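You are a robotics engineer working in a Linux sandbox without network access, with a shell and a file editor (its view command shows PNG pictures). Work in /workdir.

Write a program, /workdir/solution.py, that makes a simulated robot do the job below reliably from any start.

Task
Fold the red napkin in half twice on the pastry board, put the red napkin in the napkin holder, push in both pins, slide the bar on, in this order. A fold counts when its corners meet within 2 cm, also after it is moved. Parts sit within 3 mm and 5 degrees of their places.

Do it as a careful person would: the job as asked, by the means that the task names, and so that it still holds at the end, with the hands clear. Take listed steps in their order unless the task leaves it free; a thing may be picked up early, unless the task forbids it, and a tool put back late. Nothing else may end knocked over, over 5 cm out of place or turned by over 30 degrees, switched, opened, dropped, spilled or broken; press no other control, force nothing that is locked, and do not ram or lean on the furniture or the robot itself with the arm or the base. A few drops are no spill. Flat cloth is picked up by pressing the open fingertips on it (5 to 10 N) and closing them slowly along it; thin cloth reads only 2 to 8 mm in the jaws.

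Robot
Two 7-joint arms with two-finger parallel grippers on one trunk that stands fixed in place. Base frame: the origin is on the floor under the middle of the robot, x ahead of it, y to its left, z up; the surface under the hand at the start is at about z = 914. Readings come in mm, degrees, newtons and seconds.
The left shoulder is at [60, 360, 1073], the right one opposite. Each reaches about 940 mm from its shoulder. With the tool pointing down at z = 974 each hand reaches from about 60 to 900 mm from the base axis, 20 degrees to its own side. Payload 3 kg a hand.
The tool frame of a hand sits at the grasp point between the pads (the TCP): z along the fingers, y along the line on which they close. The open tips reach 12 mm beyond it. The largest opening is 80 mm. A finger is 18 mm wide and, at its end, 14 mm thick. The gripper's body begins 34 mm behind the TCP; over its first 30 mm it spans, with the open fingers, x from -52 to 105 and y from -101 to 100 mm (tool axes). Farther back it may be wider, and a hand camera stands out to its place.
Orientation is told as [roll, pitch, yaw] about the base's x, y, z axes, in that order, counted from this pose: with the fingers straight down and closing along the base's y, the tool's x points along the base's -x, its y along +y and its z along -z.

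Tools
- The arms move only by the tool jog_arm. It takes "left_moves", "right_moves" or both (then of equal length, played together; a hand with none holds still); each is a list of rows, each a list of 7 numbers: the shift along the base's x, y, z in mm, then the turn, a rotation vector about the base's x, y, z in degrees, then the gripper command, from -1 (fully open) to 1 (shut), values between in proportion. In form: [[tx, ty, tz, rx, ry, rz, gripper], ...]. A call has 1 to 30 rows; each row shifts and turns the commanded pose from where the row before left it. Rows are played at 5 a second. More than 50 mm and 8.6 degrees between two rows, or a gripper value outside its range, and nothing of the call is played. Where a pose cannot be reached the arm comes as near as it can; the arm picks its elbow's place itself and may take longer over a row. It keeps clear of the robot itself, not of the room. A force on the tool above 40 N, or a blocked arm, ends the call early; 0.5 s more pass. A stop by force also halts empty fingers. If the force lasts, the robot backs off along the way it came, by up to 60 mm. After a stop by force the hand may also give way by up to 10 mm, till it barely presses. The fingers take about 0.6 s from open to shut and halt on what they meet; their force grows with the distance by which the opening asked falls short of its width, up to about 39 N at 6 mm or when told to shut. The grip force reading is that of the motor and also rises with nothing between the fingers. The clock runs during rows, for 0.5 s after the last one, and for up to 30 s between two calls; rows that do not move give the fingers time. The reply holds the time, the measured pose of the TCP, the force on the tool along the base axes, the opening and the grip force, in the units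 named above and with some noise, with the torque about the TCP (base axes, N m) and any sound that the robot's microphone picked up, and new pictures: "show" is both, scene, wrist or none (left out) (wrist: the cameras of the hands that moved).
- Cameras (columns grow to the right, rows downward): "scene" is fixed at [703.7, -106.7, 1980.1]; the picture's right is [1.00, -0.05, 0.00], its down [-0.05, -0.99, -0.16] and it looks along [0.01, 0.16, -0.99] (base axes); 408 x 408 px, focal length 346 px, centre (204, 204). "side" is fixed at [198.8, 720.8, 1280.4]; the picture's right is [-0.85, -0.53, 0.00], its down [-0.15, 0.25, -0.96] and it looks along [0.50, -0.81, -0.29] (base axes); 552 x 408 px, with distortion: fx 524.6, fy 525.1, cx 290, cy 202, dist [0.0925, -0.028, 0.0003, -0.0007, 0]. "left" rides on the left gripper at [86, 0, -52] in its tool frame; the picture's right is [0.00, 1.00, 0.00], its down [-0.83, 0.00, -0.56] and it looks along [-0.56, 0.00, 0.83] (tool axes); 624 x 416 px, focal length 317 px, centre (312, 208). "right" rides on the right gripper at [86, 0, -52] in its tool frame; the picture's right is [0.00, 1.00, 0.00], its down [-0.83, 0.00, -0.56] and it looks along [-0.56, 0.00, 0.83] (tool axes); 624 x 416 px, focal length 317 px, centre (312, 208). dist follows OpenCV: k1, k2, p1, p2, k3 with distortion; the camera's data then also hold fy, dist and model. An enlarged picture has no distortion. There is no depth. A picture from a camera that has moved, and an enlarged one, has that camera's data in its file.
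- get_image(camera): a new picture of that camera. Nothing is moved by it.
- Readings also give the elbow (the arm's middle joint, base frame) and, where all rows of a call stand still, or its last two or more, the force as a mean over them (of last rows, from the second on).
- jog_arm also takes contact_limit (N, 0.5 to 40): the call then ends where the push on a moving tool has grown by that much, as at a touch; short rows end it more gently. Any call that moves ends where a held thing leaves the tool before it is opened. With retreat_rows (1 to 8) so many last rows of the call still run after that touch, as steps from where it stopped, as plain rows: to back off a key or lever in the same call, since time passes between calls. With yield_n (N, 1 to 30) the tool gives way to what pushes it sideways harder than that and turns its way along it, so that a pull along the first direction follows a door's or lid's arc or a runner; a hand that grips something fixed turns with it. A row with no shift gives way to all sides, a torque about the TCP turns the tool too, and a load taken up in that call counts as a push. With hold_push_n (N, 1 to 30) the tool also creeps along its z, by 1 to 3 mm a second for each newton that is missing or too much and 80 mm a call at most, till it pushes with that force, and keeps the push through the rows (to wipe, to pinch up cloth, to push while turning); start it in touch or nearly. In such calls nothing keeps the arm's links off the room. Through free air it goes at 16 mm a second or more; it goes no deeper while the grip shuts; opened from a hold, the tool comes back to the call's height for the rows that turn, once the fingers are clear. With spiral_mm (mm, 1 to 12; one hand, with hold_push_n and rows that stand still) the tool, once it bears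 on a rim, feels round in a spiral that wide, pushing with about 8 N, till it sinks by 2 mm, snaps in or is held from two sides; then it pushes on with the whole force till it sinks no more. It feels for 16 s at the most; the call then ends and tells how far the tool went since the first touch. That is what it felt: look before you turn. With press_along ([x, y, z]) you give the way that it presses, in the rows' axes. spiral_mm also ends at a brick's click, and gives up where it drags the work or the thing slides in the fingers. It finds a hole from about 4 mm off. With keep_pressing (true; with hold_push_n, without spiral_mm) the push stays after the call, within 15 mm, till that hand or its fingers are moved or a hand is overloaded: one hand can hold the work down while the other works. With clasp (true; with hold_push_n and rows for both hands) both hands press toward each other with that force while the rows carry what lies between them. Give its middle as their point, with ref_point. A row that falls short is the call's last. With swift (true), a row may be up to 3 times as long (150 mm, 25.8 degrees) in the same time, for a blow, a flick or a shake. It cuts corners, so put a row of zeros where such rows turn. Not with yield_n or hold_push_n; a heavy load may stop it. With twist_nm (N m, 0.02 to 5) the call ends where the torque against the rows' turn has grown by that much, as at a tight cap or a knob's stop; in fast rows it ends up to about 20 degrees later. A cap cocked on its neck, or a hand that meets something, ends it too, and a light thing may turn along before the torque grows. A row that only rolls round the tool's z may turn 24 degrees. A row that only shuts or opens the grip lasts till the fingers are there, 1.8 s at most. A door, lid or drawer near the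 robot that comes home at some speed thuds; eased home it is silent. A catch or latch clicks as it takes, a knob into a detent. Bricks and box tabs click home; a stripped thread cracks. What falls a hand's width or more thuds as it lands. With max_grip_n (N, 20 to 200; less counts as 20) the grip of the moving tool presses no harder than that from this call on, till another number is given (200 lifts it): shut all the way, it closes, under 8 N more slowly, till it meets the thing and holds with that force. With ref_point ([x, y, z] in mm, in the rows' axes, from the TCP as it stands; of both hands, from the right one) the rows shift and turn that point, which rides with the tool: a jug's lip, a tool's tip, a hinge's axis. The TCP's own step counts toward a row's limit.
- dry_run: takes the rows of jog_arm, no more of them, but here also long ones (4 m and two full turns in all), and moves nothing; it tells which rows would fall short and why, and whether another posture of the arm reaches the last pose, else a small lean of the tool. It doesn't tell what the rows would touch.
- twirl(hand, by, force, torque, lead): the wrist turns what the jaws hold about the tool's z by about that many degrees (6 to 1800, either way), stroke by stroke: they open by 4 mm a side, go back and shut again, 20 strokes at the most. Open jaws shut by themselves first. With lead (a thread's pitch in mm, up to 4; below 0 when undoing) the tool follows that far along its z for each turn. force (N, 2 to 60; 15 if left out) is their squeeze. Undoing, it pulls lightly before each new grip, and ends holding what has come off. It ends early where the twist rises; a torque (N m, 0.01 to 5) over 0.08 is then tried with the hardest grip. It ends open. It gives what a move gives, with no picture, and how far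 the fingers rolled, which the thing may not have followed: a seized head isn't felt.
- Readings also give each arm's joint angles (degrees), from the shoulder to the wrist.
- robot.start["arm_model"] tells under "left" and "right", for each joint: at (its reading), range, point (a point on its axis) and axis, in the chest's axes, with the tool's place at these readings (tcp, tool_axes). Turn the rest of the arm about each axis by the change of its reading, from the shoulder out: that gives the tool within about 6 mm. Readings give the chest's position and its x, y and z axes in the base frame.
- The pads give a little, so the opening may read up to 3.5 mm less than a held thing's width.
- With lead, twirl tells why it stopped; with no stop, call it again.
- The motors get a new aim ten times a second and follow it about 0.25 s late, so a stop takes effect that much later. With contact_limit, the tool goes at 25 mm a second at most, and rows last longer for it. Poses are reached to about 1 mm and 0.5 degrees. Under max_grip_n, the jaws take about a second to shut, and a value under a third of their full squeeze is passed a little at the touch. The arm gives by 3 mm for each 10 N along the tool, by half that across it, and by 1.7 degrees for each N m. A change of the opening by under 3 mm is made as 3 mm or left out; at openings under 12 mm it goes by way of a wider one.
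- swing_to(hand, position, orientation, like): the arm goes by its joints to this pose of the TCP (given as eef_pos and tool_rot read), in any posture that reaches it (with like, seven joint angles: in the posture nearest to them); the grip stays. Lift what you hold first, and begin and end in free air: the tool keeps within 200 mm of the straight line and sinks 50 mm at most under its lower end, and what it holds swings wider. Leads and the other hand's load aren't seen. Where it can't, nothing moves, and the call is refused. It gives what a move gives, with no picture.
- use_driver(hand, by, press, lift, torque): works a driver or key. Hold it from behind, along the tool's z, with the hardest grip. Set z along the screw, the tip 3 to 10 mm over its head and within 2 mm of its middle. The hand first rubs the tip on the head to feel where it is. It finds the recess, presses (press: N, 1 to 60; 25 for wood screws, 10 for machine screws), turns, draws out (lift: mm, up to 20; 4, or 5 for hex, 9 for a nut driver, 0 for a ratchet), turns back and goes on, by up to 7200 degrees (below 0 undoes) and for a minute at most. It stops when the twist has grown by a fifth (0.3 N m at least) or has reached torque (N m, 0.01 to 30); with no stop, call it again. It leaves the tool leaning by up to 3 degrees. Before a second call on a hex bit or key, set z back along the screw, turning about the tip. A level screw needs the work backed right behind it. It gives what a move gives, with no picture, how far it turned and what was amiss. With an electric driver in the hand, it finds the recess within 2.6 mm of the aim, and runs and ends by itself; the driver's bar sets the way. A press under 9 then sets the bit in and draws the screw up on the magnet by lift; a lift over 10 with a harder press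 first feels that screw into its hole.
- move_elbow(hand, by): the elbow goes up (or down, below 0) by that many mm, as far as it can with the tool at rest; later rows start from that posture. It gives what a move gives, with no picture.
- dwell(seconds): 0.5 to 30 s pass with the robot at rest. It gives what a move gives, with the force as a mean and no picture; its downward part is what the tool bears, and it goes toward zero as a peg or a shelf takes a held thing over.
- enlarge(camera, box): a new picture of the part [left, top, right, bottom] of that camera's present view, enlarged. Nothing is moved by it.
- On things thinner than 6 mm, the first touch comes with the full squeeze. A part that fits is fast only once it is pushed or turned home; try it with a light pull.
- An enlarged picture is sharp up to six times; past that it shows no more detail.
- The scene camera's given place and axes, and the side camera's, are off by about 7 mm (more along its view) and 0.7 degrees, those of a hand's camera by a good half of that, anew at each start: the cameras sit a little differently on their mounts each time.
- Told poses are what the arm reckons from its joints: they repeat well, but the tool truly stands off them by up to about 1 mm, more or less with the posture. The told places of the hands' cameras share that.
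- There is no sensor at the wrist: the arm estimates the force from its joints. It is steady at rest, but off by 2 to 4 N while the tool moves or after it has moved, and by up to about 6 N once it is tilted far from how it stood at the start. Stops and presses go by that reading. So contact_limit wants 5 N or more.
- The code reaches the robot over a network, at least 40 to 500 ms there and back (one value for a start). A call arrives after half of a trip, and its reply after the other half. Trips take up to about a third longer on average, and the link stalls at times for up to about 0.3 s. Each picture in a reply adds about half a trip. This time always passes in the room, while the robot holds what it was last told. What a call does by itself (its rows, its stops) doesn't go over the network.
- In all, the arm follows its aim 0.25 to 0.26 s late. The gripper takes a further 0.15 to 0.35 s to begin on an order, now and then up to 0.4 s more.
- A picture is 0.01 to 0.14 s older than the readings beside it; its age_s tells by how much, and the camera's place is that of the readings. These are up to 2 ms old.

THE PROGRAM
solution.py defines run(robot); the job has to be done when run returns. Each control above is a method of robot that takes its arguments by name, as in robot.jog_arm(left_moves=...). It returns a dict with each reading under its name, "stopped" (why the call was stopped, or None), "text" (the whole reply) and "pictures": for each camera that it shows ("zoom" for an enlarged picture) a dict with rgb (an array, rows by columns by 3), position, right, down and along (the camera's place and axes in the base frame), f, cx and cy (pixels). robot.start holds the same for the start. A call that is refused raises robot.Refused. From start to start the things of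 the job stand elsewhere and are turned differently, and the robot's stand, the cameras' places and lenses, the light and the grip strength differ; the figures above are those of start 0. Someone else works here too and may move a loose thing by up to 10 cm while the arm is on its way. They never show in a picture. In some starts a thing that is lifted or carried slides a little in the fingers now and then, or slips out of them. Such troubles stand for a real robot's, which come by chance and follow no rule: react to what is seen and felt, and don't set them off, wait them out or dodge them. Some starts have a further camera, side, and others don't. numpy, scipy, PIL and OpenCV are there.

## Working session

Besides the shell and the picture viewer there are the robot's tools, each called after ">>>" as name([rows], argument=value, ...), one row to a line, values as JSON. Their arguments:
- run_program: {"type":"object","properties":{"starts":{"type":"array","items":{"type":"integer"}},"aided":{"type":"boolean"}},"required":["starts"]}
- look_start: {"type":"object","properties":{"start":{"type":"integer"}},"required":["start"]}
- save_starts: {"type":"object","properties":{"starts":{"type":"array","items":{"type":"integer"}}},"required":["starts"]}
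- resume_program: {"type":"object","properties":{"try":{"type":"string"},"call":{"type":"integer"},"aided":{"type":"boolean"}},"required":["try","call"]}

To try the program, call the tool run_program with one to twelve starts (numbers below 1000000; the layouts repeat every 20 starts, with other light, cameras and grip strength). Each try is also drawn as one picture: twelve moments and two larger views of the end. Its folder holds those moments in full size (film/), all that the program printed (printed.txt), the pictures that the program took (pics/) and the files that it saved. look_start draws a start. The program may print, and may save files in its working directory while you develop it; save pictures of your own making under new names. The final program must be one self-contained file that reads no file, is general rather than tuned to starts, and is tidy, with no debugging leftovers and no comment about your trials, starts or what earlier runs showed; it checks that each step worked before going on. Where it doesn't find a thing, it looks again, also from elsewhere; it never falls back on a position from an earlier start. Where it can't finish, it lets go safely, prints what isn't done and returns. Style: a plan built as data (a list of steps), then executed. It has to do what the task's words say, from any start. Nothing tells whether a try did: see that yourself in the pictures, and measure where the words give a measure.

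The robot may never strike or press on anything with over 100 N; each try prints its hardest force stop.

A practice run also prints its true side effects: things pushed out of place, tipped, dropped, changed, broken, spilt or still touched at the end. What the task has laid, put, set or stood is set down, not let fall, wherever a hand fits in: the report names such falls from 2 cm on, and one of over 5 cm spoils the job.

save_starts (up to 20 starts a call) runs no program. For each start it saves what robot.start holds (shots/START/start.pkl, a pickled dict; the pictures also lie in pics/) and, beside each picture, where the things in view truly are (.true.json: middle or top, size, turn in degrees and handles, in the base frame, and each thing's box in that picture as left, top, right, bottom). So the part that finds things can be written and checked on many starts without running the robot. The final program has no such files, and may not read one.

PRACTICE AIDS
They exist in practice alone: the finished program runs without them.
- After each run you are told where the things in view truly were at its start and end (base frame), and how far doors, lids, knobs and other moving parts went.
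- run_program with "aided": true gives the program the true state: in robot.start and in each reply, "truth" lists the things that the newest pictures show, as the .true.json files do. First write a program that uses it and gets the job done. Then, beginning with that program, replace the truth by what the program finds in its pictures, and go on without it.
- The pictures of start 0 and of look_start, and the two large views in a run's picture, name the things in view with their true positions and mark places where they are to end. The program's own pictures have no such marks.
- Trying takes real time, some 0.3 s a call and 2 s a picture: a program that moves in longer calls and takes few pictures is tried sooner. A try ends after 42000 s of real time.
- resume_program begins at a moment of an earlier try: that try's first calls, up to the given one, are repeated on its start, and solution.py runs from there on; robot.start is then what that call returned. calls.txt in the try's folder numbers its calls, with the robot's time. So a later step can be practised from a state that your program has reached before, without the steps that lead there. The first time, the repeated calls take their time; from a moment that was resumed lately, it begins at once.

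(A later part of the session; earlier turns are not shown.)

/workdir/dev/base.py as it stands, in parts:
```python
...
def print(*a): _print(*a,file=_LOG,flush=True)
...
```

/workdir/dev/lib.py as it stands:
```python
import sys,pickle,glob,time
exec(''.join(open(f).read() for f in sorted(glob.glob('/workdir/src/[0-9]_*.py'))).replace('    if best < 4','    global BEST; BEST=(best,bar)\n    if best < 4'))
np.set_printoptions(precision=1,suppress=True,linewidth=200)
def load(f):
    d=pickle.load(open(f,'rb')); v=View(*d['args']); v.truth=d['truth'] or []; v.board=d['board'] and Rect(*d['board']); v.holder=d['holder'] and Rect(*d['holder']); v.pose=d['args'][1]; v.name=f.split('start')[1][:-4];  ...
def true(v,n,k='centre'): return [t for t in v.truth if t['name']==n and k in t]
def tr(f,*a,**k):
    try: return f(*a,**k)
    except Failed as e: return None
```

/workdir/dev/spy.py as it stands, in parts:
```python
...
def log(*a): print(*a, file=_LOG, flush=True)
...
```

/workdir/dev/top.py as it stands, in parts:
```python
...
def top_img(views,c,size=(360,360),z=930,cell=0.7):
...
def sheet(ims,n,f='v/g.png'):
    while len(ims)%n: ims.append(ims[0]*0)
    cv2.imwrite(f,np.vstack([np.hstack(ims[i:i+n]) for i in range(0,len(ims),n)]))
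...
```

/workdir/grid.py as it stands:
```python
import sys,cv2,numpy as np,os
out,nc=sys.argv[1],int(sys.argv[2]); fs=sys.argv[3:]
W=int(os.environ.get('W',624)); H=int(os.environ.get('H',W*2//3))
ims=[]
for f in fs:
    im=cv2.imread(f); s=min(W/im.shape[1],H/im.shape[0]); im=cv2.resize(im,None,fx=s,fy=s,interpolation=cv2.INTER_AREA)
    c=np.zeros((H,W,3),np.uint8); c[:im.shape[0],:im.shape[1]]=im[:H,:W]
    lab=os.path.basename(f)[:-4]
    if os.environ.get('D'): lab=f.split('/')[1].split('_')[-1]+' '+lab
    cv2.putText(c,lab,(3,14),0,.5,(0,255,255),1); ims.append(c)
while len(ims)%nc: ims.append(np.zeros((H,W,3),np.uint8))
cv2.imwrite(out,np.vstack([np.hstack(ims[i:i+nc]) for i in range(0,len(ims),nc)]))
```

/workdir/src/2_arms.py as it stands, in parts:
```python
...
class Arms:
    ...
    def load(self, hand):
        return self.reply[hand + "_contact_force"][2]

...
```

View /workdir/v/g.png

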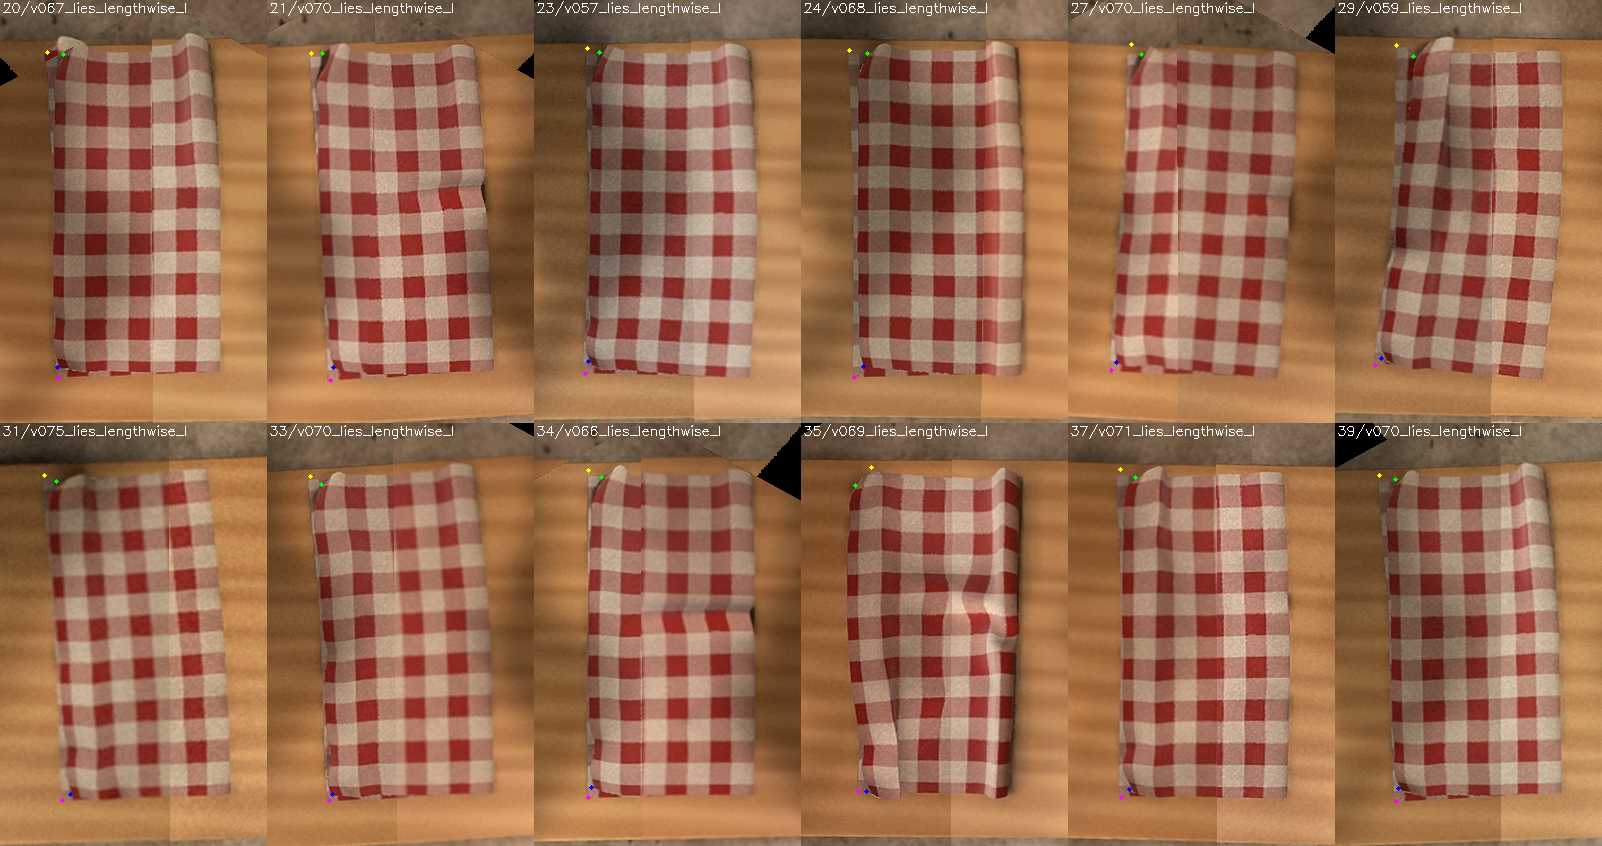

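```bash
cd /workdir && for s in 24 21; do sed -n '/ACT fold_again/,/RES fold_again/p' runs/018_start$s/log.txt | cut -c1-170 | head -34; done; fs=""; for d in runs/018*; do fs="$fs $(ls $d/v*fold_again_r.png | head -1)"; done; D=1 W=390 python3 grid.py v/g.png 4 $fs
```

```text
ACT fold_again
  #70 t=105.9/6 | l 581.8,114.4,1012.3 r0,0,-129 F-0.4,0.1,-0.3 g80.0 | r 586.9,-174,1012.2 r0,0,131 F1,2.1,0.4 g80.0  
  #71 t=107.5/3 | l 593.5,102.4,993.2 r2,0,-134 F-0.1,0.2,0 g49.9  
  #72 t=108.6/3 | l 594.2,102.2,993.3 r2,0,-134 F-1.3,0.1,-0.3 g49.9  
    view v073_fold_again_l
    = napkin_corner [581.6, 116.6, 928.0]
  #74 t=110.7/4 | l 593.6,104.6,943.9 r2,0,-134 F0.1,-1.4,0.5 g49.9  
  #75 t=112.2/7 | l 593.8,104.4,939.2 r2,0,-134 F0.3,-0.4,6.4 g49.9  
  #76 t=114.7/25 | l 594.1,104.2,939.6 r2,-0,-134 F0,-0.2,6 g2.3  
  #77 t=115.9/14 | l 593.4,104.7,953.7 r2,-0,-134 F1.1,-0.4,0.6 g2.3  
  #78 t=117.6/17 | l 626.1,74.1,983.2 r2,-0,-134 F-1.3,0.3,0 g2.3  
      T red napkin 628,75,992 857,105,930 861,119,927 626,73,971 top 992.0 open 0.44
      T pastry board 727,34,926 y-90.0
    view v079_fold_again_l
  #80 t=119.8/16 | l 594.3,104.9,954.9 r2,-0,-134 F0.6,-0.5,-0.7 g2.3  
  #81 t=121.7/16 | l 594.2,97.6,954 r0,-20,-99 F-1.3,0.7,0.3 g2.3  
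  #82 t=123.4/17 | r 596.4,-22.5,992.8 r-1,-0,136 F-1.2,0.2,1.6 g48.0  
  #83 t=124.5/10 | r 594.8,-24.1,992.2 r-2,-0,136 F0.3,1.2,1.6 g48.0  
      T red napkin 595,102,962 854,107,929 859,121,927 592,91,943 top 962.0 open 0.49
    view v084_fold_again_r
    = napkin_corner [546.4, -36.1, 928.0]
  #85 t=126.6/17 | r 557.1,-24.8,943.1 r-2,-0,136 F-0.3,0.4,0.6 g48.0  
  #86 t=128.1/15 | r 558.4,-24.1,938.8 r-2,-0,136 F-1.3,-0.8,8.9 g47.6  
  #87 t=129.6/14 | r 558.5,-17.8,938.9 r-2,-0,136 F0.4,-0.3,6.5 g48.0  
  #88 t=131.3/19 | r 558.3,-16.8,939.6 r-2,0,136 F2.3,1.3,8.7 g0.0  
  #89 t=132.6/14 | r 557.6,-18.3,953.1 r-2,0,136 F-1.9,1.3,0.7 g0.0  
FAIL fold_again Failed('the right hand holds nothing') 
      T red napkin 595,102,962 841,95,930 846,109,927 592,91,943 top 962.0 open 0.47
RES fold_again 03 3,11,19 12 -5,-14,3
ACT fold_again
  #107 t=162.8/12 | l 700.4,130.2,1130.1 r0,0,-90 F-0.9,-0.1,0 g80.0 | r 699.7,-131,1129.3 r0,0,90 F-0.4,0.8,0.8 g79.6  
    view v108_fold_again_l
    view v109_fold_again_r
    = find_board [726.6,32.5 yaw -0.2 350x350]
ACT fold_again
  #72 t=99.4/7 | l 670,36.8,1013.2 r-0,0,-127 F-1.6,-1.1,-0.6 g79.8 | r 685.6,-249.2,1012.6 r0,-0,133 F1.1,1.2,2.7 g80.0  
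  #73 t=100.8/3 | l 683,25.2,993.4 r2,0,-132 F-1.1,0.5,-0.4 g49.8  
    view v074_fold_again_l
    = napkin_corner [668.4, 37.7, 928.0]
  #75 t=102.8/4 | l 680.5,26.9,944.5 r2,0,-132 F-0.6,-0.5,0.4 g49.8  
  #76 t=104.2/7 | l 680.9,26.8,939.2 r2,0,-132 F-2.5,0.9,5.2 g49.8  
  #77 t=105.1/8 | l 681,26.8,939.2 r2,0,-132 F-2.9,1.3,7.1 g49.8  
  #78 t=108.0/25 | l 682.1,26.6,939.8 r2,0,-132 F-1.3,-0.1,5.8 g2.2  
  #79 t=109.2/13 | l 681.1,27.3,953.4 r2,0,-132 F-1.4,-0.6,-2 g2.2  
  #80 t=110.7/16 | l 714.5,-2.3,982.5 r2,0,-132 F-1.1,0.2,-1.5 g2.2  
      T red napkin 718,2,991 946,45,937 950,54,927 714,-3,971 top 991.0 open 0.45
      T pastry board 811,-35,926 y-87.0
    view v081_fold_again_l
  #82 t=112.7/16 | l 681.5,27.5,953.2 r2,0,-132 F0.7,-1,0.8 g2.2  
  #83 t=114.5/16 | l 681.6,18.9,953.9 r-0,-20,-97 F-0.9,0.4,-0.8 g2.2  
  #84 t=116.8/23 | r 688.5,-98.8,992.5 r-2,0,138 F0.3,-0.4,1.5 g48.0  
  #85 t=118.5/17 | r 688.6,-98,993.6 r-2,-0,138 F1,-0.7,2 g48.0  
  #86 t=119.5/7 | r 689.8,-98.9,992.6 r-2,0,138 F0.4,-0.2,2.2 g48.0  
  #87 t=120.4/8 | r 688.6,-98.6,992.8 r-2,-0,138 F0.4,-0.2,0.5 g48.0  
      T red napkin 683,28,959 942,48,937 945,57,927 681,14,942 top 959.0 open 0.5
    view v088_fold_again_r
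    = napkin_corner [650.7, -98.5, 928.0]
  #89 t=122.2/15 | r 660.8,-86.6,944.1 r-2,-0,138 F0.9,-0.1,2 g48.0  
  #90 t=123.6/12 | r 660.8,-86.6,939.5 r-2,-0,138 F0,-0.7,7.1 g48.0  
  #91 t=124.6/9 | r 660.8,-86.6,939.5 r-2,0,138 F-0.8,-0.9,9.1 g48.0  
  #92 t=125.9/13 | r 662.5,-82.4,939.3 r-2,0,138 F1.3,-5.6,8.2 g48.2  
  #93 t=128.1/27 | r 662.4,-80.3,939.9 r-2,-0,138 F2.3,-0.6,7.4 g2.4  
  #94 t=129.2/14 | r 661.1,-79.5,953.6 r-2,-0,138 F2,1.6,-0.7 g2.2  
  #95 t=131.0/21 | r 660.9,-77.4,953.5 r0,-20,103 F0.5,-0.5,1.6 g2.2  
  #96 t=133.6/30 | l 539.2,12.1,993.8 r-0,-20,-97 F0.2,-0.8,-1.3 g2.2 | r 545.9,-99,993.9 r0,-20,103 F0.1,0.7,1.2 g2.2  
  #97 t=136.2/33 | l 654.3,19.3,1048.2 r0,-20,-76 F-1.1,-1.7,-0.5 g2.2 | r 660.9,-91.5,1048.5 r0,-20,82 F-0.7,0.3,0.5 g2.2  
      T red napkin 652,28,1054 784,32,937 787,40,927 655,14,1037 top 1057.0 open 0.29
      T pastry board 812,-35,926 y-87.0
```

View /workdir/v/g.png

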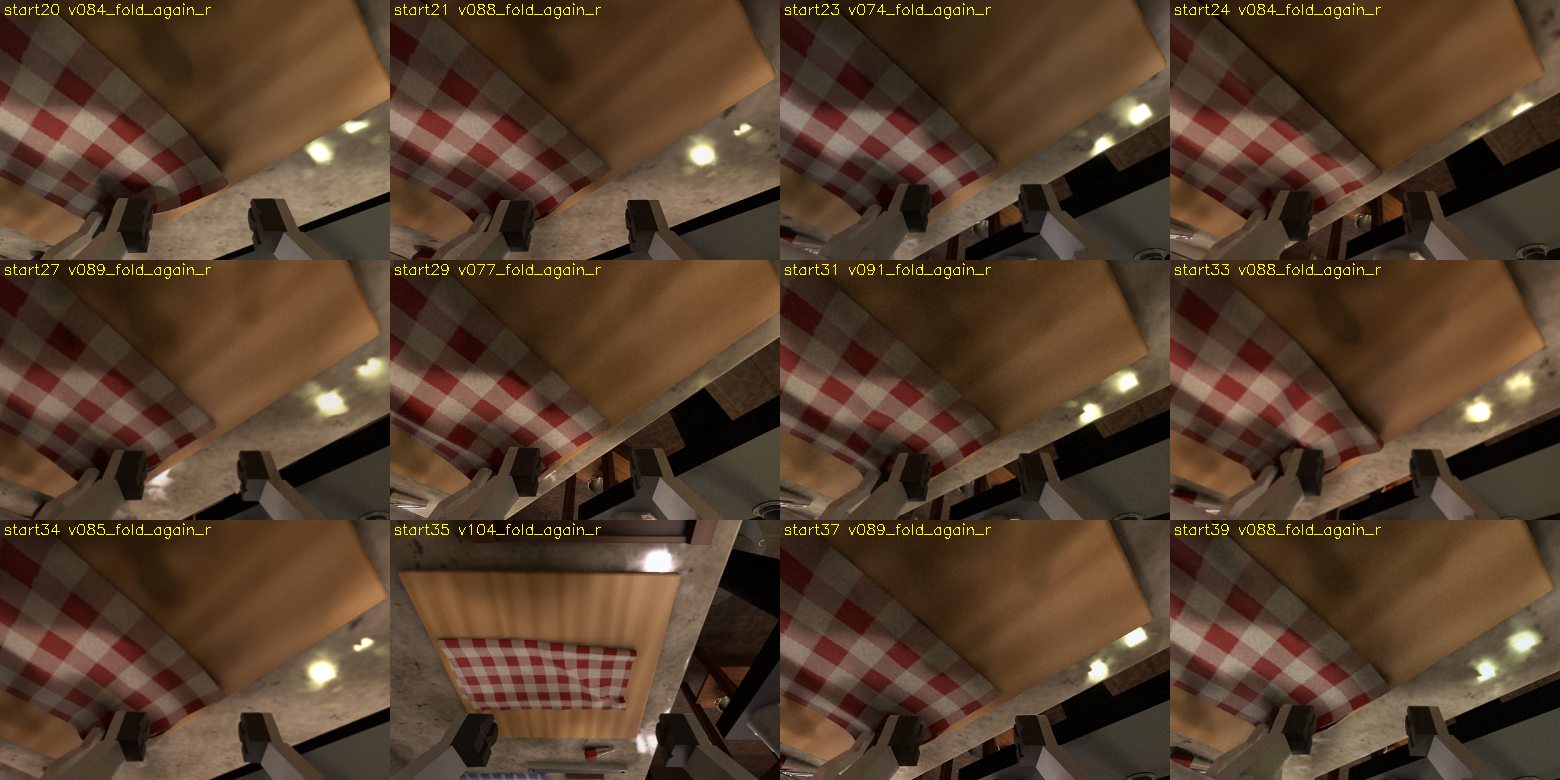

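```bash
cd /workdir && cat > /tmp/s.py <<'EOF'
exec(open('dev/top.py').read())
ims=[]
for d in sorted(glob.glob('runs/018*')):
    fs=[f for f in sorted(glob.glob(d+'/v*.pkl')) if 'survey' in f]
    vs=[load(f) for f in fs[:2]]
    ims.append(top_img(vs,true(vs[0],'red napkin')[0]['centre'],(230,350),cell=0.7))
sheet(ims,3)
EOF
python3 /tmp/s.py; nproc
```

```text
2
```

View /workdir/v/g.png

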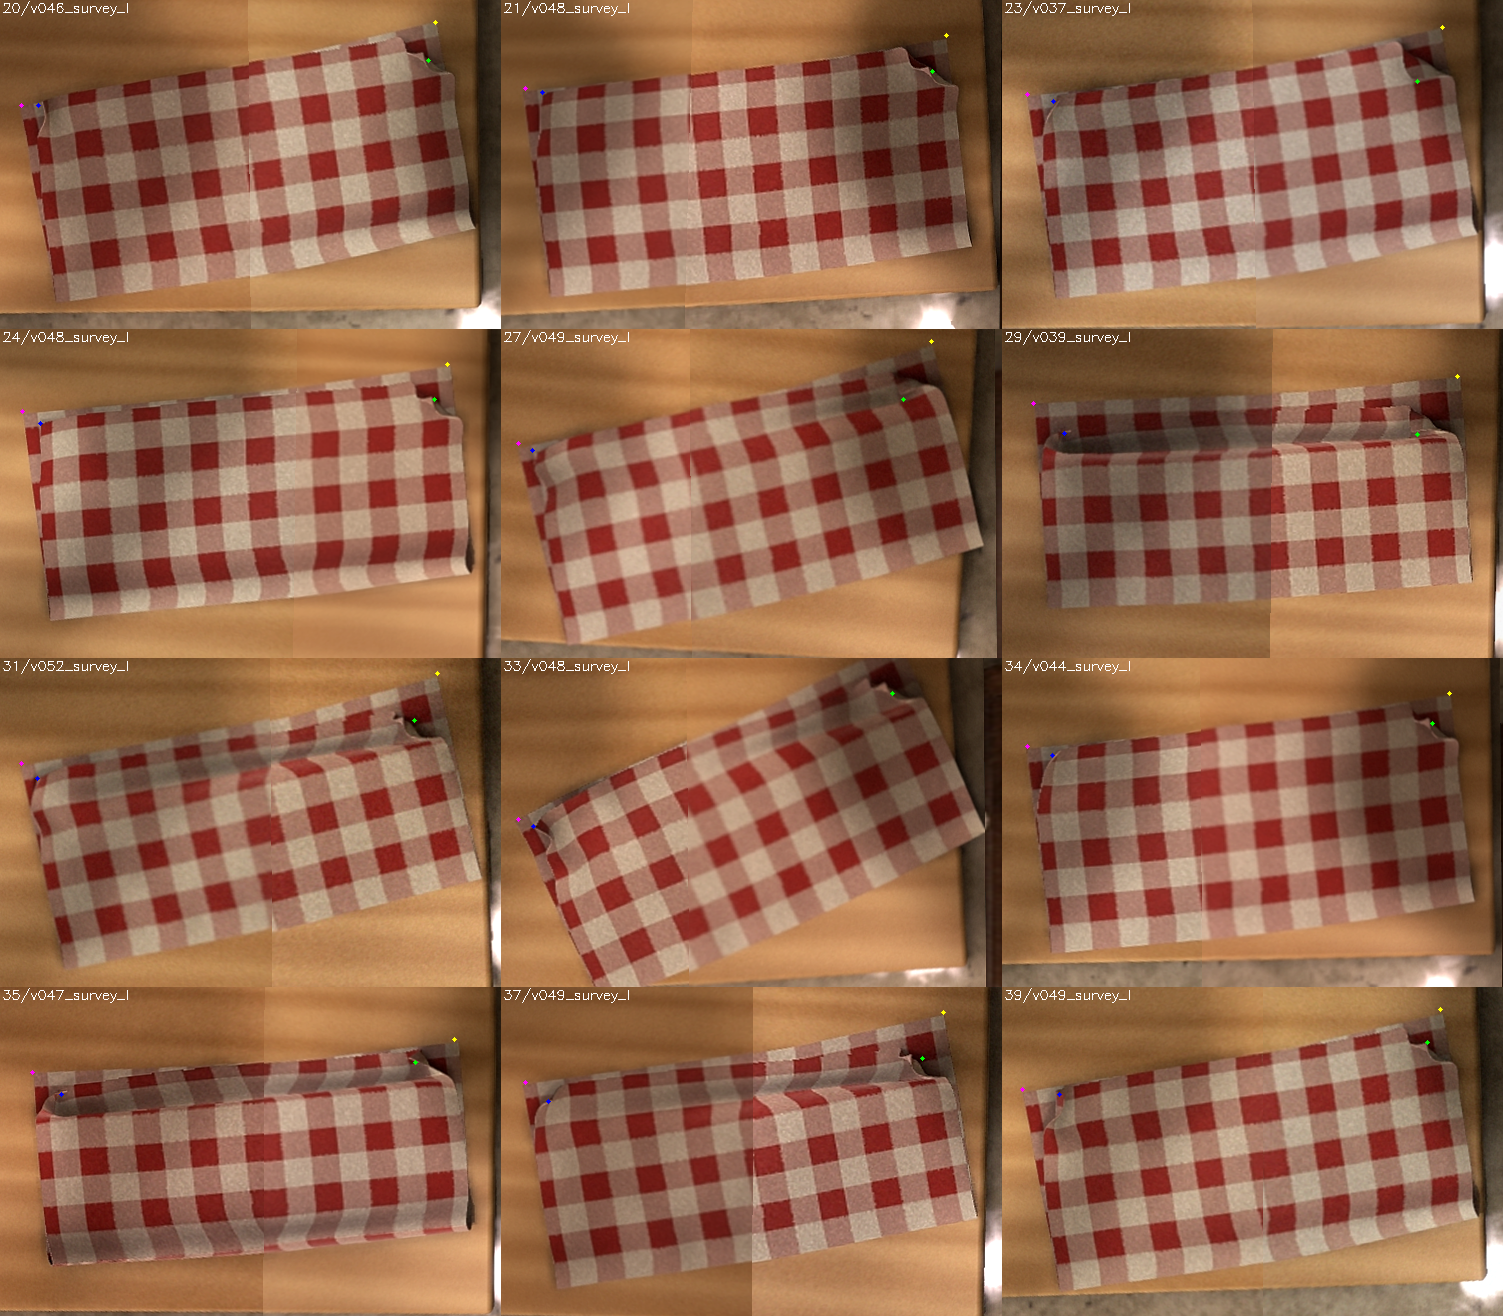

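```bash
cd /workdir && cat > /tmp/s.py <<'EOF'
exec(open('dev/top.py').read())
rows=[[],[],[]]
for s in (21,23,31,34,37,33):
    d=f'runs/018_start{s}'
    fs=sorted(glob.glob(d+'/v*.pkl')); k=[i for i,f in enumerate(fs) if 'fold_again' in f][-1]
    for r,g in zip(rows,(fs[k+1:k+3],fs[k+3:k+5],[f for f in fs if 'centred' in f][:1])):
        vs=[load(f) for f in g]
        r.append(top_img(vs,true(vs[0],'red napkin')[0]['centre'],(230,230) if len(g)>1 else (290.3,290.3),cell=0.88 if len(g)>1 else 0.88*290/230)[:261,:261])
sheet(sum(rows,[]),6)
EOF
python3 /tmp/s.py; for s in 21 23 37 33 29; do sed -n '/ACT carry/,/RES carry/p' runs/018_start$s/log.txt | grep -E " g[0-9]\.[0-9]" | cut -c1-90; done
```

```text
  #132 t=190.2/26 | r 722.4,-95.7,940 r3,-0,3 F1.5,0.4,9.2 g4.4  
  #133 t=191.8/16 | r 721.6,-106.4,977.4 r3,0,3 F1.1,0.2,0.2 g4.4  
  #134 t=196.3/42 | r 687.8,-386.3,939.2 r0,0,0 F0.8,1,1.4 g4.4  
  #118 t=156.3/33 | r 673.6,-44.4,940.2 r3,-0,-0 F0.9,1.7,6.7 g3.2  
  #119 t=157.7/26 | r 672.7,-54.3,978.2 r2,0,-0 F-0.3,-0.2,-0.7 g3.2  
  #120 t=162.2/53 | r 689,-332.1,939.6 r-0,0,-0 F-0.4,3,0.4 g3.2  
  #135 t=177.1/22 | r 665.9,-24.6,941.9 r3,-0,-5 F1.1,-2,11.9 g4.6  
  #136 t=179.3/18 | r 664.2,-34.1,976.1 r2,-0,-5 F1.5,-1,-1.9 g1.9  
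  #137 t=184.2/38 | r 692,-335.8,942 r-0,-0,0 F0.8,2.3,8.2 g2.2  
  #166 t=214.9/16 | r 675.8,-44.9,940.5 r3,-0,0 F-0.3,1,7.9 g1.7  
  #167 t=216.4/12 | r 674.8,-55.5,978.3 r2,-0,0 F1,-1.3,0.1 g1.7  
  #168 t=221.5/42 | r 690,-387.5,939.5 r1,-0,0 F0.6,0.5,2.1 g1.7  
  #161 t=205.2/26 | r 660.2,-6.4,940.6 r3,0,-12 F-0.3,1.2,10.1 g7.3  
  #162 t=206.6/13 | r 657.5,-16.5,977.7 r3,0,-12 F1.3,1.4,-1.8 g2.1  
  #163 t=211.6/44 | r 690.1,-341.1,939.3 r0,0,0 F0,2.7,1.9 g2.1  
```

View /workdir/v/g.png

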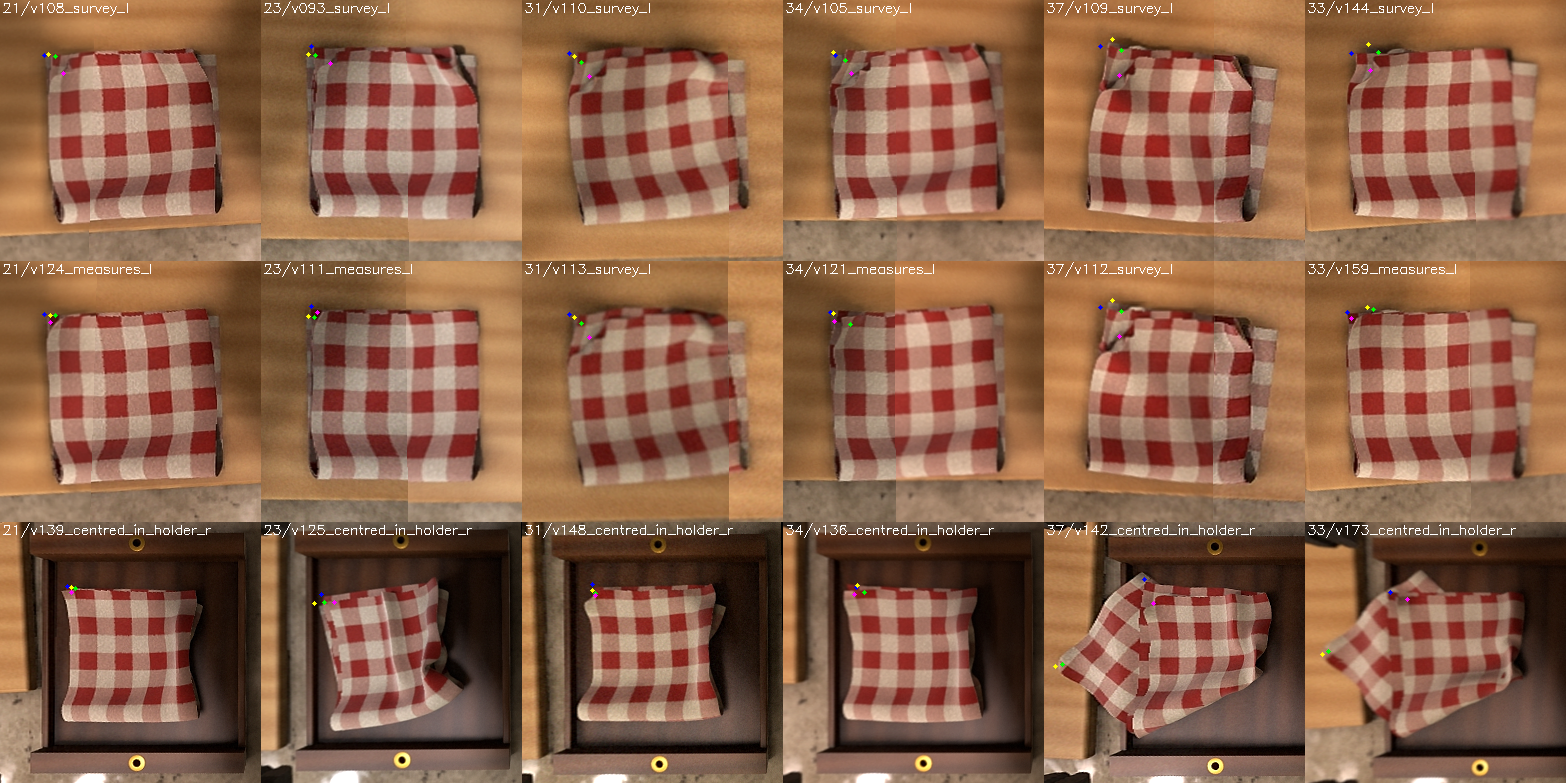

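```bash
cd /workdir && python3 dev/tab.py 'runs/018*' fold_again; for s in 37 31; do sed -n '/ACT fold_again/,/RES fold_again/p' runs/018_start$s/log.txt | cut -c1-170 | tail -22 | grep -v view; done; D=1 W=390 python3 grid.py v/g.png 4 $(ls runs/018_start37/v*fold_again_[lr].png | tail -4) $(ls runs/018_start21/v*fold_again_[lr].png | tail -4) runs/018_start{21,23,34,37}/s_smooth_top.png
```

```text
018/20 gap 110 | held -11,7,21   0,-4,-13 | meas-true 1,5 -9,-143 | moved 5,-2 | hand-tgt -40,-8 -42,-118 | fell 38,32   10,10
018/21 gap 111 | held -3,9,5   2,-5,-12 | meas-true 5,3 13,-144 | moved 4,-1 | hand-tgt -30,-12 -24,-123 | fell 29,16   13,-1
018/23 gap 109 | held -1,5,10   3,-7,-11 | meas-true 4,4 12,-144 | moved 0,0 | hand-tgt -26,-14 -24,-124 | fell 33,12   18,-5
018/27 gap 110 | held 1,-4,13   -0,-1,-3 | meas-true -3,9 -34,-141 | moved 2,-1 | hand-tgt -44,-4 -58,-113 | fell 39,36   12,8
018/29 gap 110 | held -2,3,22   -0,-2,-14 | meas-true 0,7 -32,-140 | moved 5,1 | hand-tgt -46,-6 -59,-116 | fell 38,28   7,6
018/31 gap 110 | held 1,-1,13   2,-3,-5 | meas-true 0,3 5,-145 | moved 4,2 | hand-tgt -36,-16 -31,-126 | fell 38,20   18,3
018/33 gap 109 | held -5,8,16   -1,-3,-5 | meas-true 1,5 -3,-145 | moved 6,4 | hand-tgt -39,-18 -38,-127 | fell 31,33   16,16
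018/34 gap 110 | held -0,3,9   2,-3,-5 | meas-true 2,0 14,-146 | moved 4,0 | hand-tgt -31,-17 -26,-127 | fell 28,15   12,1
018/37 gap 111 | held 1,-3,18   1,-7,-6 | meas-true -2,6 -11,-144 | moved 10,-2 | hand-tgt -46,-7 -51,-118 | fell 40,17   15,1
  #95 t=118.1/15 | r 593.2,-26.3,949.1 r-1,-1,134 F7.1,-7.3,-5.6 g2.2  
  #96 t=119.9/22 | r 591.5,-20.5,952.2 r-0,-20,100 F0.3,-1.8,-1 g2.2  
  #97 t=122.2/30 | l 493.2,75.9,994.8 r-0,-20,-99 F0.6,-2.4,0.7 g2.4 | r 490.4,-33.3,993.9 r-0,-20,101 F0.7,3,-0.8 g2.2  
  #98 t=124.7/32 | l 608,75.5,1047.8 r-0,-20,-79 F-1.2,-1.9,1.5 g2.4 | r 605.5,-34,1047.3 r-0,-20,79 F0.8,0.8,0.1 g2.2  
      T red napkin 609,72,1064 730,83,932 738,98,927 609,69,1042 top 1064.0 open 0.29
      T pastry board 755,23,926 y-93.0
    = napkin_corner [736.6, 99.7, 928.0]
    = napkin_corner [736.1, -47.3, 928.0]
  #101 t=127.4/23 | l 665.8,85.7,989.5 r-0,-20,-70 F-2.1,-2.7,1.3 g2.4 | r 663.3,-24,989.4 r-0,-20,69 F-0.3,1.5,0.4 g2.2  
      T red napkin 667,83,1007 736,83,932 744,96,927 668,79,984 top 1007.0 open 0.27
    = napkin_corner [741.6, 101.6, 928.0]
      T red napkin 667,83,1007 736,83,932 744,96,927 667,79,984 top 1007.0 open 0.27
    = napkin_corner [733.1, -48.2, 928.0]
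  #104 t=129.9/24 | l 707.8,86.8,952.8 r-0,-20,-67 F-2.5,-1.2,3.8 g2.4 | r 703.1,-22.6,951.6 r0,-20,63 F-0.4,0.9,-0.6 g2.2  
  #105 t=131.8/22 | l 708.3,87.2,951.4 r-0,-20,-67 F-2.3,0.8,1 g50.2 | r 703.4,-23.5,951.1 r-0,-20,63 F0.1,-0.4,0.2 g50.3  
  #106 t=133.2/12 | l 717.6,97,1002.5 r-0,-20,-67 F-1.7,0.3,0.5 g50.2 | r 711.1,-33.3,1001.7 r-0,-20,63 F-0.9,-1.1,-1.7 g50.3  
      T red napkin 748,104,946 745,86,928 754,94,927 723,88,946 top 947.0 open 0.26
RES fold_again spread 37 -6,10,19 -9,-8,1 0,0,0 -31,-6,19
  #95 t=142.2/20 | r 583.6,-25.5,939.9 r-4,-2,137 F6.8,-10.4,7 g1.9  
  #96 t=143.5/12 | r 581.4,-27.3,950.1 r-1,-2,136 F7.9,-10.2,-6.2 g1.6  
  #97 t=145.3/21 | r 579.6,-18.8,954.4 r0,-20,104 F-1,-0.9,-0.7 g1.6  
  #98 t=148.0/30 | l 490.4,71.2,995.5 r0,-20,-97 F-1.4,0.3,0.9 g2.2 | r 494.2,-38.6,994.8 r-0,-20,104 F-1.1,-1.4,-0.1 g1.6  
  #99 t=150.7/29 | l 605.2,77.5,1048.6 r-0,-20,-76 F-1.4,-0.3,0.6 g2.2 | r 609.3,-32.5,1048.2 r-0,-20,82 F-1,1,-0.6 g1.6  
      T red napkin 606,76,1062 727,120,931 733,133,927 606,73,1044 top 1062.0 open 0.29
      T pastry board 741,25,926 y-88.0
    = napkin_corner [736.5, 132.6, 928.0]
    = napkin_corner [750.6, -14.0, 928.0]
  #102 t=154.4/34 | l 667.1,111.3,991.3 r0,-20,-66 F-0.9,-0.1,1 g2.6 | r 675.6,3.2,990.3 r-0,-20,73 F-1,0.4,0 g1.6  
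      T red napkin 668,110,1004 735,119,932 741,131,927 669,108,986 top 1004.0 open 0.27
    = napkin_corner [741.2, 133.8, 928.0]
    = napkin_corner [745.6, -14.2, 928.0]
  #105 t=157.5/27 | l 709.5,116.5,953.1 r0,-20,-63 F-1.7,-0.7,-0.2 g2.6 | r 714,7,953 r-0,-20,67 F-1,-1.2,0.8 g1.9  
  #106 t=159.3/23 | l 709.5,116.7,952.8 r-0,-20,-63 F-1.2,-0.5,1.1 g49.6 | r 713.9,7,952 r-0,-20,67 F-1.3,-0.9,-1 g50.2  
  #107 t=160.8/12 | l 718.1,126.9,1002.6 r-0,-20,-63 F-1.9,-0.3,0.1 g49.6 | r 722.3,-2.5,1002 r-0,-20,67 F1,0.4,-1.5 g50.2  
      T red napkin 748,137,944 740,127,927 745,133,927 728,120,942 top 946.0 open 0.27
RES fold_again spread 26 3,4,17 -5,-6,0 0,0,0 -17,-13,15
```

View /workdir/v/g.png

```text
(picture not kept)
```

```bash
cd /workdir && python3 dev/tab.py 'runs/018*' fold_once; fs=""; for s in 35 29 21 20; do fs="$fs $(ls runs/018_start$s/v*fold_once_l.png | tail -2) $(ls runs/018_start$s/v*fold_once_r.png | tail -1) runs/018_start$s/s_fold_once.png"; done; D=1 W=390 python3 grid.py v/g.png 4 $fs;  sed -n '/ACT fold_once/,/RES fold_once/p' runs/018_start35/log.txt | cut -c1-170 | tail -18 | grep -v view
```

```text
018/20 gap 261 | held -4,4,-2   -0,0,-13 | meas-true 1,0 1,-2 | moved -4,-3 | hand-tgt -20,-22 -33,10 | fell 20,10   7,-6
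018/21 gap 261 | held 2,-3,-12   0,0,-12 | meas-true -1,2 -2,-0 | moved -3,-1 | hand-tgt -24,-21 -31,15 | fell 22,9   6,-5
018/23 gap 261 | held 2,-1,-14   1,1,-12 | meas-true -0,0 -2,-3 | moved 8,-6 | hand-tgt -33,-19 -30,15 | fell 28,1   -8,2
018/24 gap 260 | held -0,-2,-13   0,2,-6 | meas-true -1,1 -3,-3 | moved -2,2 | hand-tgt -27,-26 -33,13 | fell 19,14   9,-4
018/27 gap 259 | held 1,-2,-12   1,2,-13 | meas-true -2,-1 -3,-4 | moved -4,-4 | hand-tgt -23,-22 -54,10 | fell 18,12   14,8
018/29 gap 259 | held 1,-1,-14   1,2,-14 | meas-true -1,-0 -1,-1 | moved 14,-1 | hand-tgt -44,-22 -48,16 | fell 23,0   7,12
018/31 gap 261 | held 1,-1,-13   0,1,-13 | meas-true -2,0 -2,0 | moved -5,0 | hand-tgt -25,-24 -51,9 | fell 15,13   18,7
018/33 gap 259 | held 2,-2,-13   0,1,-13 | meas-true 2,0 -2,-6 | moved -15,-14 | hand-tgt -4,-15 -58,3 | fell -0,4   22,2
018/34 gap 260 | held 2,-3,-13   -1,0,-7 | meas-true -1,0 -0,-1 | moved -5,-1 | hand-tgt -23,-22 -29,15 | fell 17,5   8,-3
018/35 gap 261 | held 1,-3,-14   3,4,-13 | meas-true -2,0 -2,-3 | moved 6,-3 | hand-tgt -35,-19 -36,16 | fell 20,-1   20,12
018/37 gap 260 | held 2,-4,-12   0,1,-12 | meas-true -3,2 -2,0 | moved -7,1 | hand-tgt -24,-23 -51,11 | fell 11,7   19,4
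018/39 gap 260 | held 1,-1,-14   1,2,-8 | meas-true -2,-1 -4,-4 | moved -6,-2 | hand-tgt -22,-25 -35,12 | fell 19,-1   12,-3
      T red napkin 607,144,1033 613,-107,1034 754,-126,927 746,169,927 top 1055.0 open 0.5
    = napkin_corner [744.5, 169.4, 928.0]
      T red napkin 607,144,1033 613,-107,1033 754,-126,927 746,169,927 top 1057.0 open 0.5
    = napkin_corner [752.0, -128.6, 928.0]
  #39 t=44.6/25 | l 674.7,146.6,987 r0,0,-54 F0.3,-4.4,0.1 g1.8 | r 690.4,-113.1,986.2 r-0,-0,57 F-1.6,3,-1 g2.1  
      T red napkin 676,144,974 693,-109,973 758,-128,927 744,168,927 top 987.0 open 0.51
    = napkin_corner [742.5, 168.4, 928.0]
      T red napkin 676,144,973 693,-109,973 758,-128,927 744,168,927 top 987.0 open 0.51
    = napkin_corner [756.0, -130.7, 928.0]
  #42 t=46.9/19 | l 714.6,144.6,947.3 r0,-0,-42 F0.3,-1.5,0.4 g1.8 | r 736.9,-114.2,946.2 r0,-0,48 F-0.1,0.9,0.3 g2.1  
  #43 t=48.5/11 | l 715.4,145.6,946 r-0,0,-42 F0.8,-1.5,-1.2 g50.4 | r 737,-114.5,945.6 r0,-0,48 F0.1,0.4,0.1 g49.9  
  #44 t=49.8/2 | l 722.5,155.7,996.3 r-0,0,-42 F0.5,-2,-1 g50.4 | r 745.5,-124.5,996.1 r0,-0,48 F-0.9,1.3,0 g49.9  
      T red napkin 735,145,940 757,-103,943 773,-130,927 750,165,927 top 945.0 open 0.47
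RES fold_once 03 -15,-20,13 12 -16,27,16
```

View /workdir/v/g.png

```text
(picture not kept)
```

```bash
cd /workdir && cat > /tmp/s.py <<'EOF'
import re,glob,numpy as np
for d in sorted(glob.glob('runs/01[4-8]*')):
    t=open(d+'/log.txt').read()
    o=[]
    for act in ('fold_once','fold_again'):
      for seg in re.findall(r'ACT '+act+r'\n(.*?)RES '+act,t,re.S):
        g={h:[float(x) for x in re.findall(r'\| '+h+r' [^|]*? g([0-9.]+)',seg) if float(x)<9] for h in 'lr'}
        o.append(act[5]+('!' if 'lower layer' in seg else '')+' '+' '.join(f"{h}{np.median(v):.1f}" for h,v in g.items() if v))
    print(d[5:],' | '.join(o))
EOF
python3 /tmp/s.py
```

```text
014_start20 
014_start21 o l1.6 r2.0 | a l2.2 r2.0
014_start24 o l1.6 r2.0 | a l2.0 r2.3
014_start27 o l1.8 r1.8 | a l1.8 r2.1
014_start29 
014_start37 o l1.7 r2.0 | a l2.3 r2.2
015_start22 o l1.8 r1.8 | a l2.2 r2.2
015_start23 o l1.6 r1.8 | a l2.0 | a l2.2 r0.0 | a! l1.8
015_start25 o l1.7 r1.9 | a l2.2 r2.2
015_start26 o l1.8 r2.0 | a l2.6 r2.2
015_start28 o l1.8 r2.0 | a l2.6 r1.6
015_start31 o l1.6 r1.9 | a l2.6 r0.0 | a! l2.2 | a 
016_start20 o l1.7 r1.9 | a l2.2 r2.0
016_start24 o l2.0 r2.0 | a l2.3 r1.6
016_start27 o l1.8 r1.9
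016_start29 o l1.8 r1.8 | a l2.4 r2.1 | a  | a 
016_start30 o l1.8 r2.0 | a l2.0 r2.2
016_start32 o l1.6 r1.9 | a l2.4 r2.2
016_start33 o l1.7 r2.0 | a! l2.0 | a l2.3 r1.3 | a 
016_start34 o l1.8 r2.0 | a! l2.3 | a l2.5 r0.0 | a l2.5 r1.4
016_start35 o l2.0 r2.1 | a! l1.8 | a! l2.1 | a l2.1
016_start36 o l1.9 r1.9
016_start38 o l1.7 r1.9
016_start39 o l1.5 r1.9 | a l2.0 r1.4 | a 
017_start36 
018_start20 o l1.5 r1.9 | a l2.2 | a l2.6 r1.4
018_start21 o l1.6 r1.9 | a l2.2 r2.2
018_start23 o l1.6 r1.8 | a l2.6 r2.0
018_start24 o l2.3 r2.0 | a l2.3 r0.0 | a l2.3 r0.0 | a l2.7 r0.0
018_start27 o l1.5 r1.9 | a l2.9 r0.0 | a l2.6 r1.4
018_start29 o l1.8 r2.1 | a l2.4 r0.0 | a l2.4 r1.0
018_start31 o l1.6 r1.9 | a l2.2 r1.6
018_start33 o l1.5 r2.0 | a l2.3 | a l2.3 r1.3
018_start34 o l1.8 r2.0 | a l2.5 r2.2
018_start35 o l1.8 r2.1 | a! l1.8 | a l2.1 | a l2.1
018_start37 o l1.7 r1.9 | a l2.4 r2.2
018_start39 o l1.5 r1.9 | a l2.4 r0.0 | a l2.4 r0.0 | a l2.2 r0.0
```

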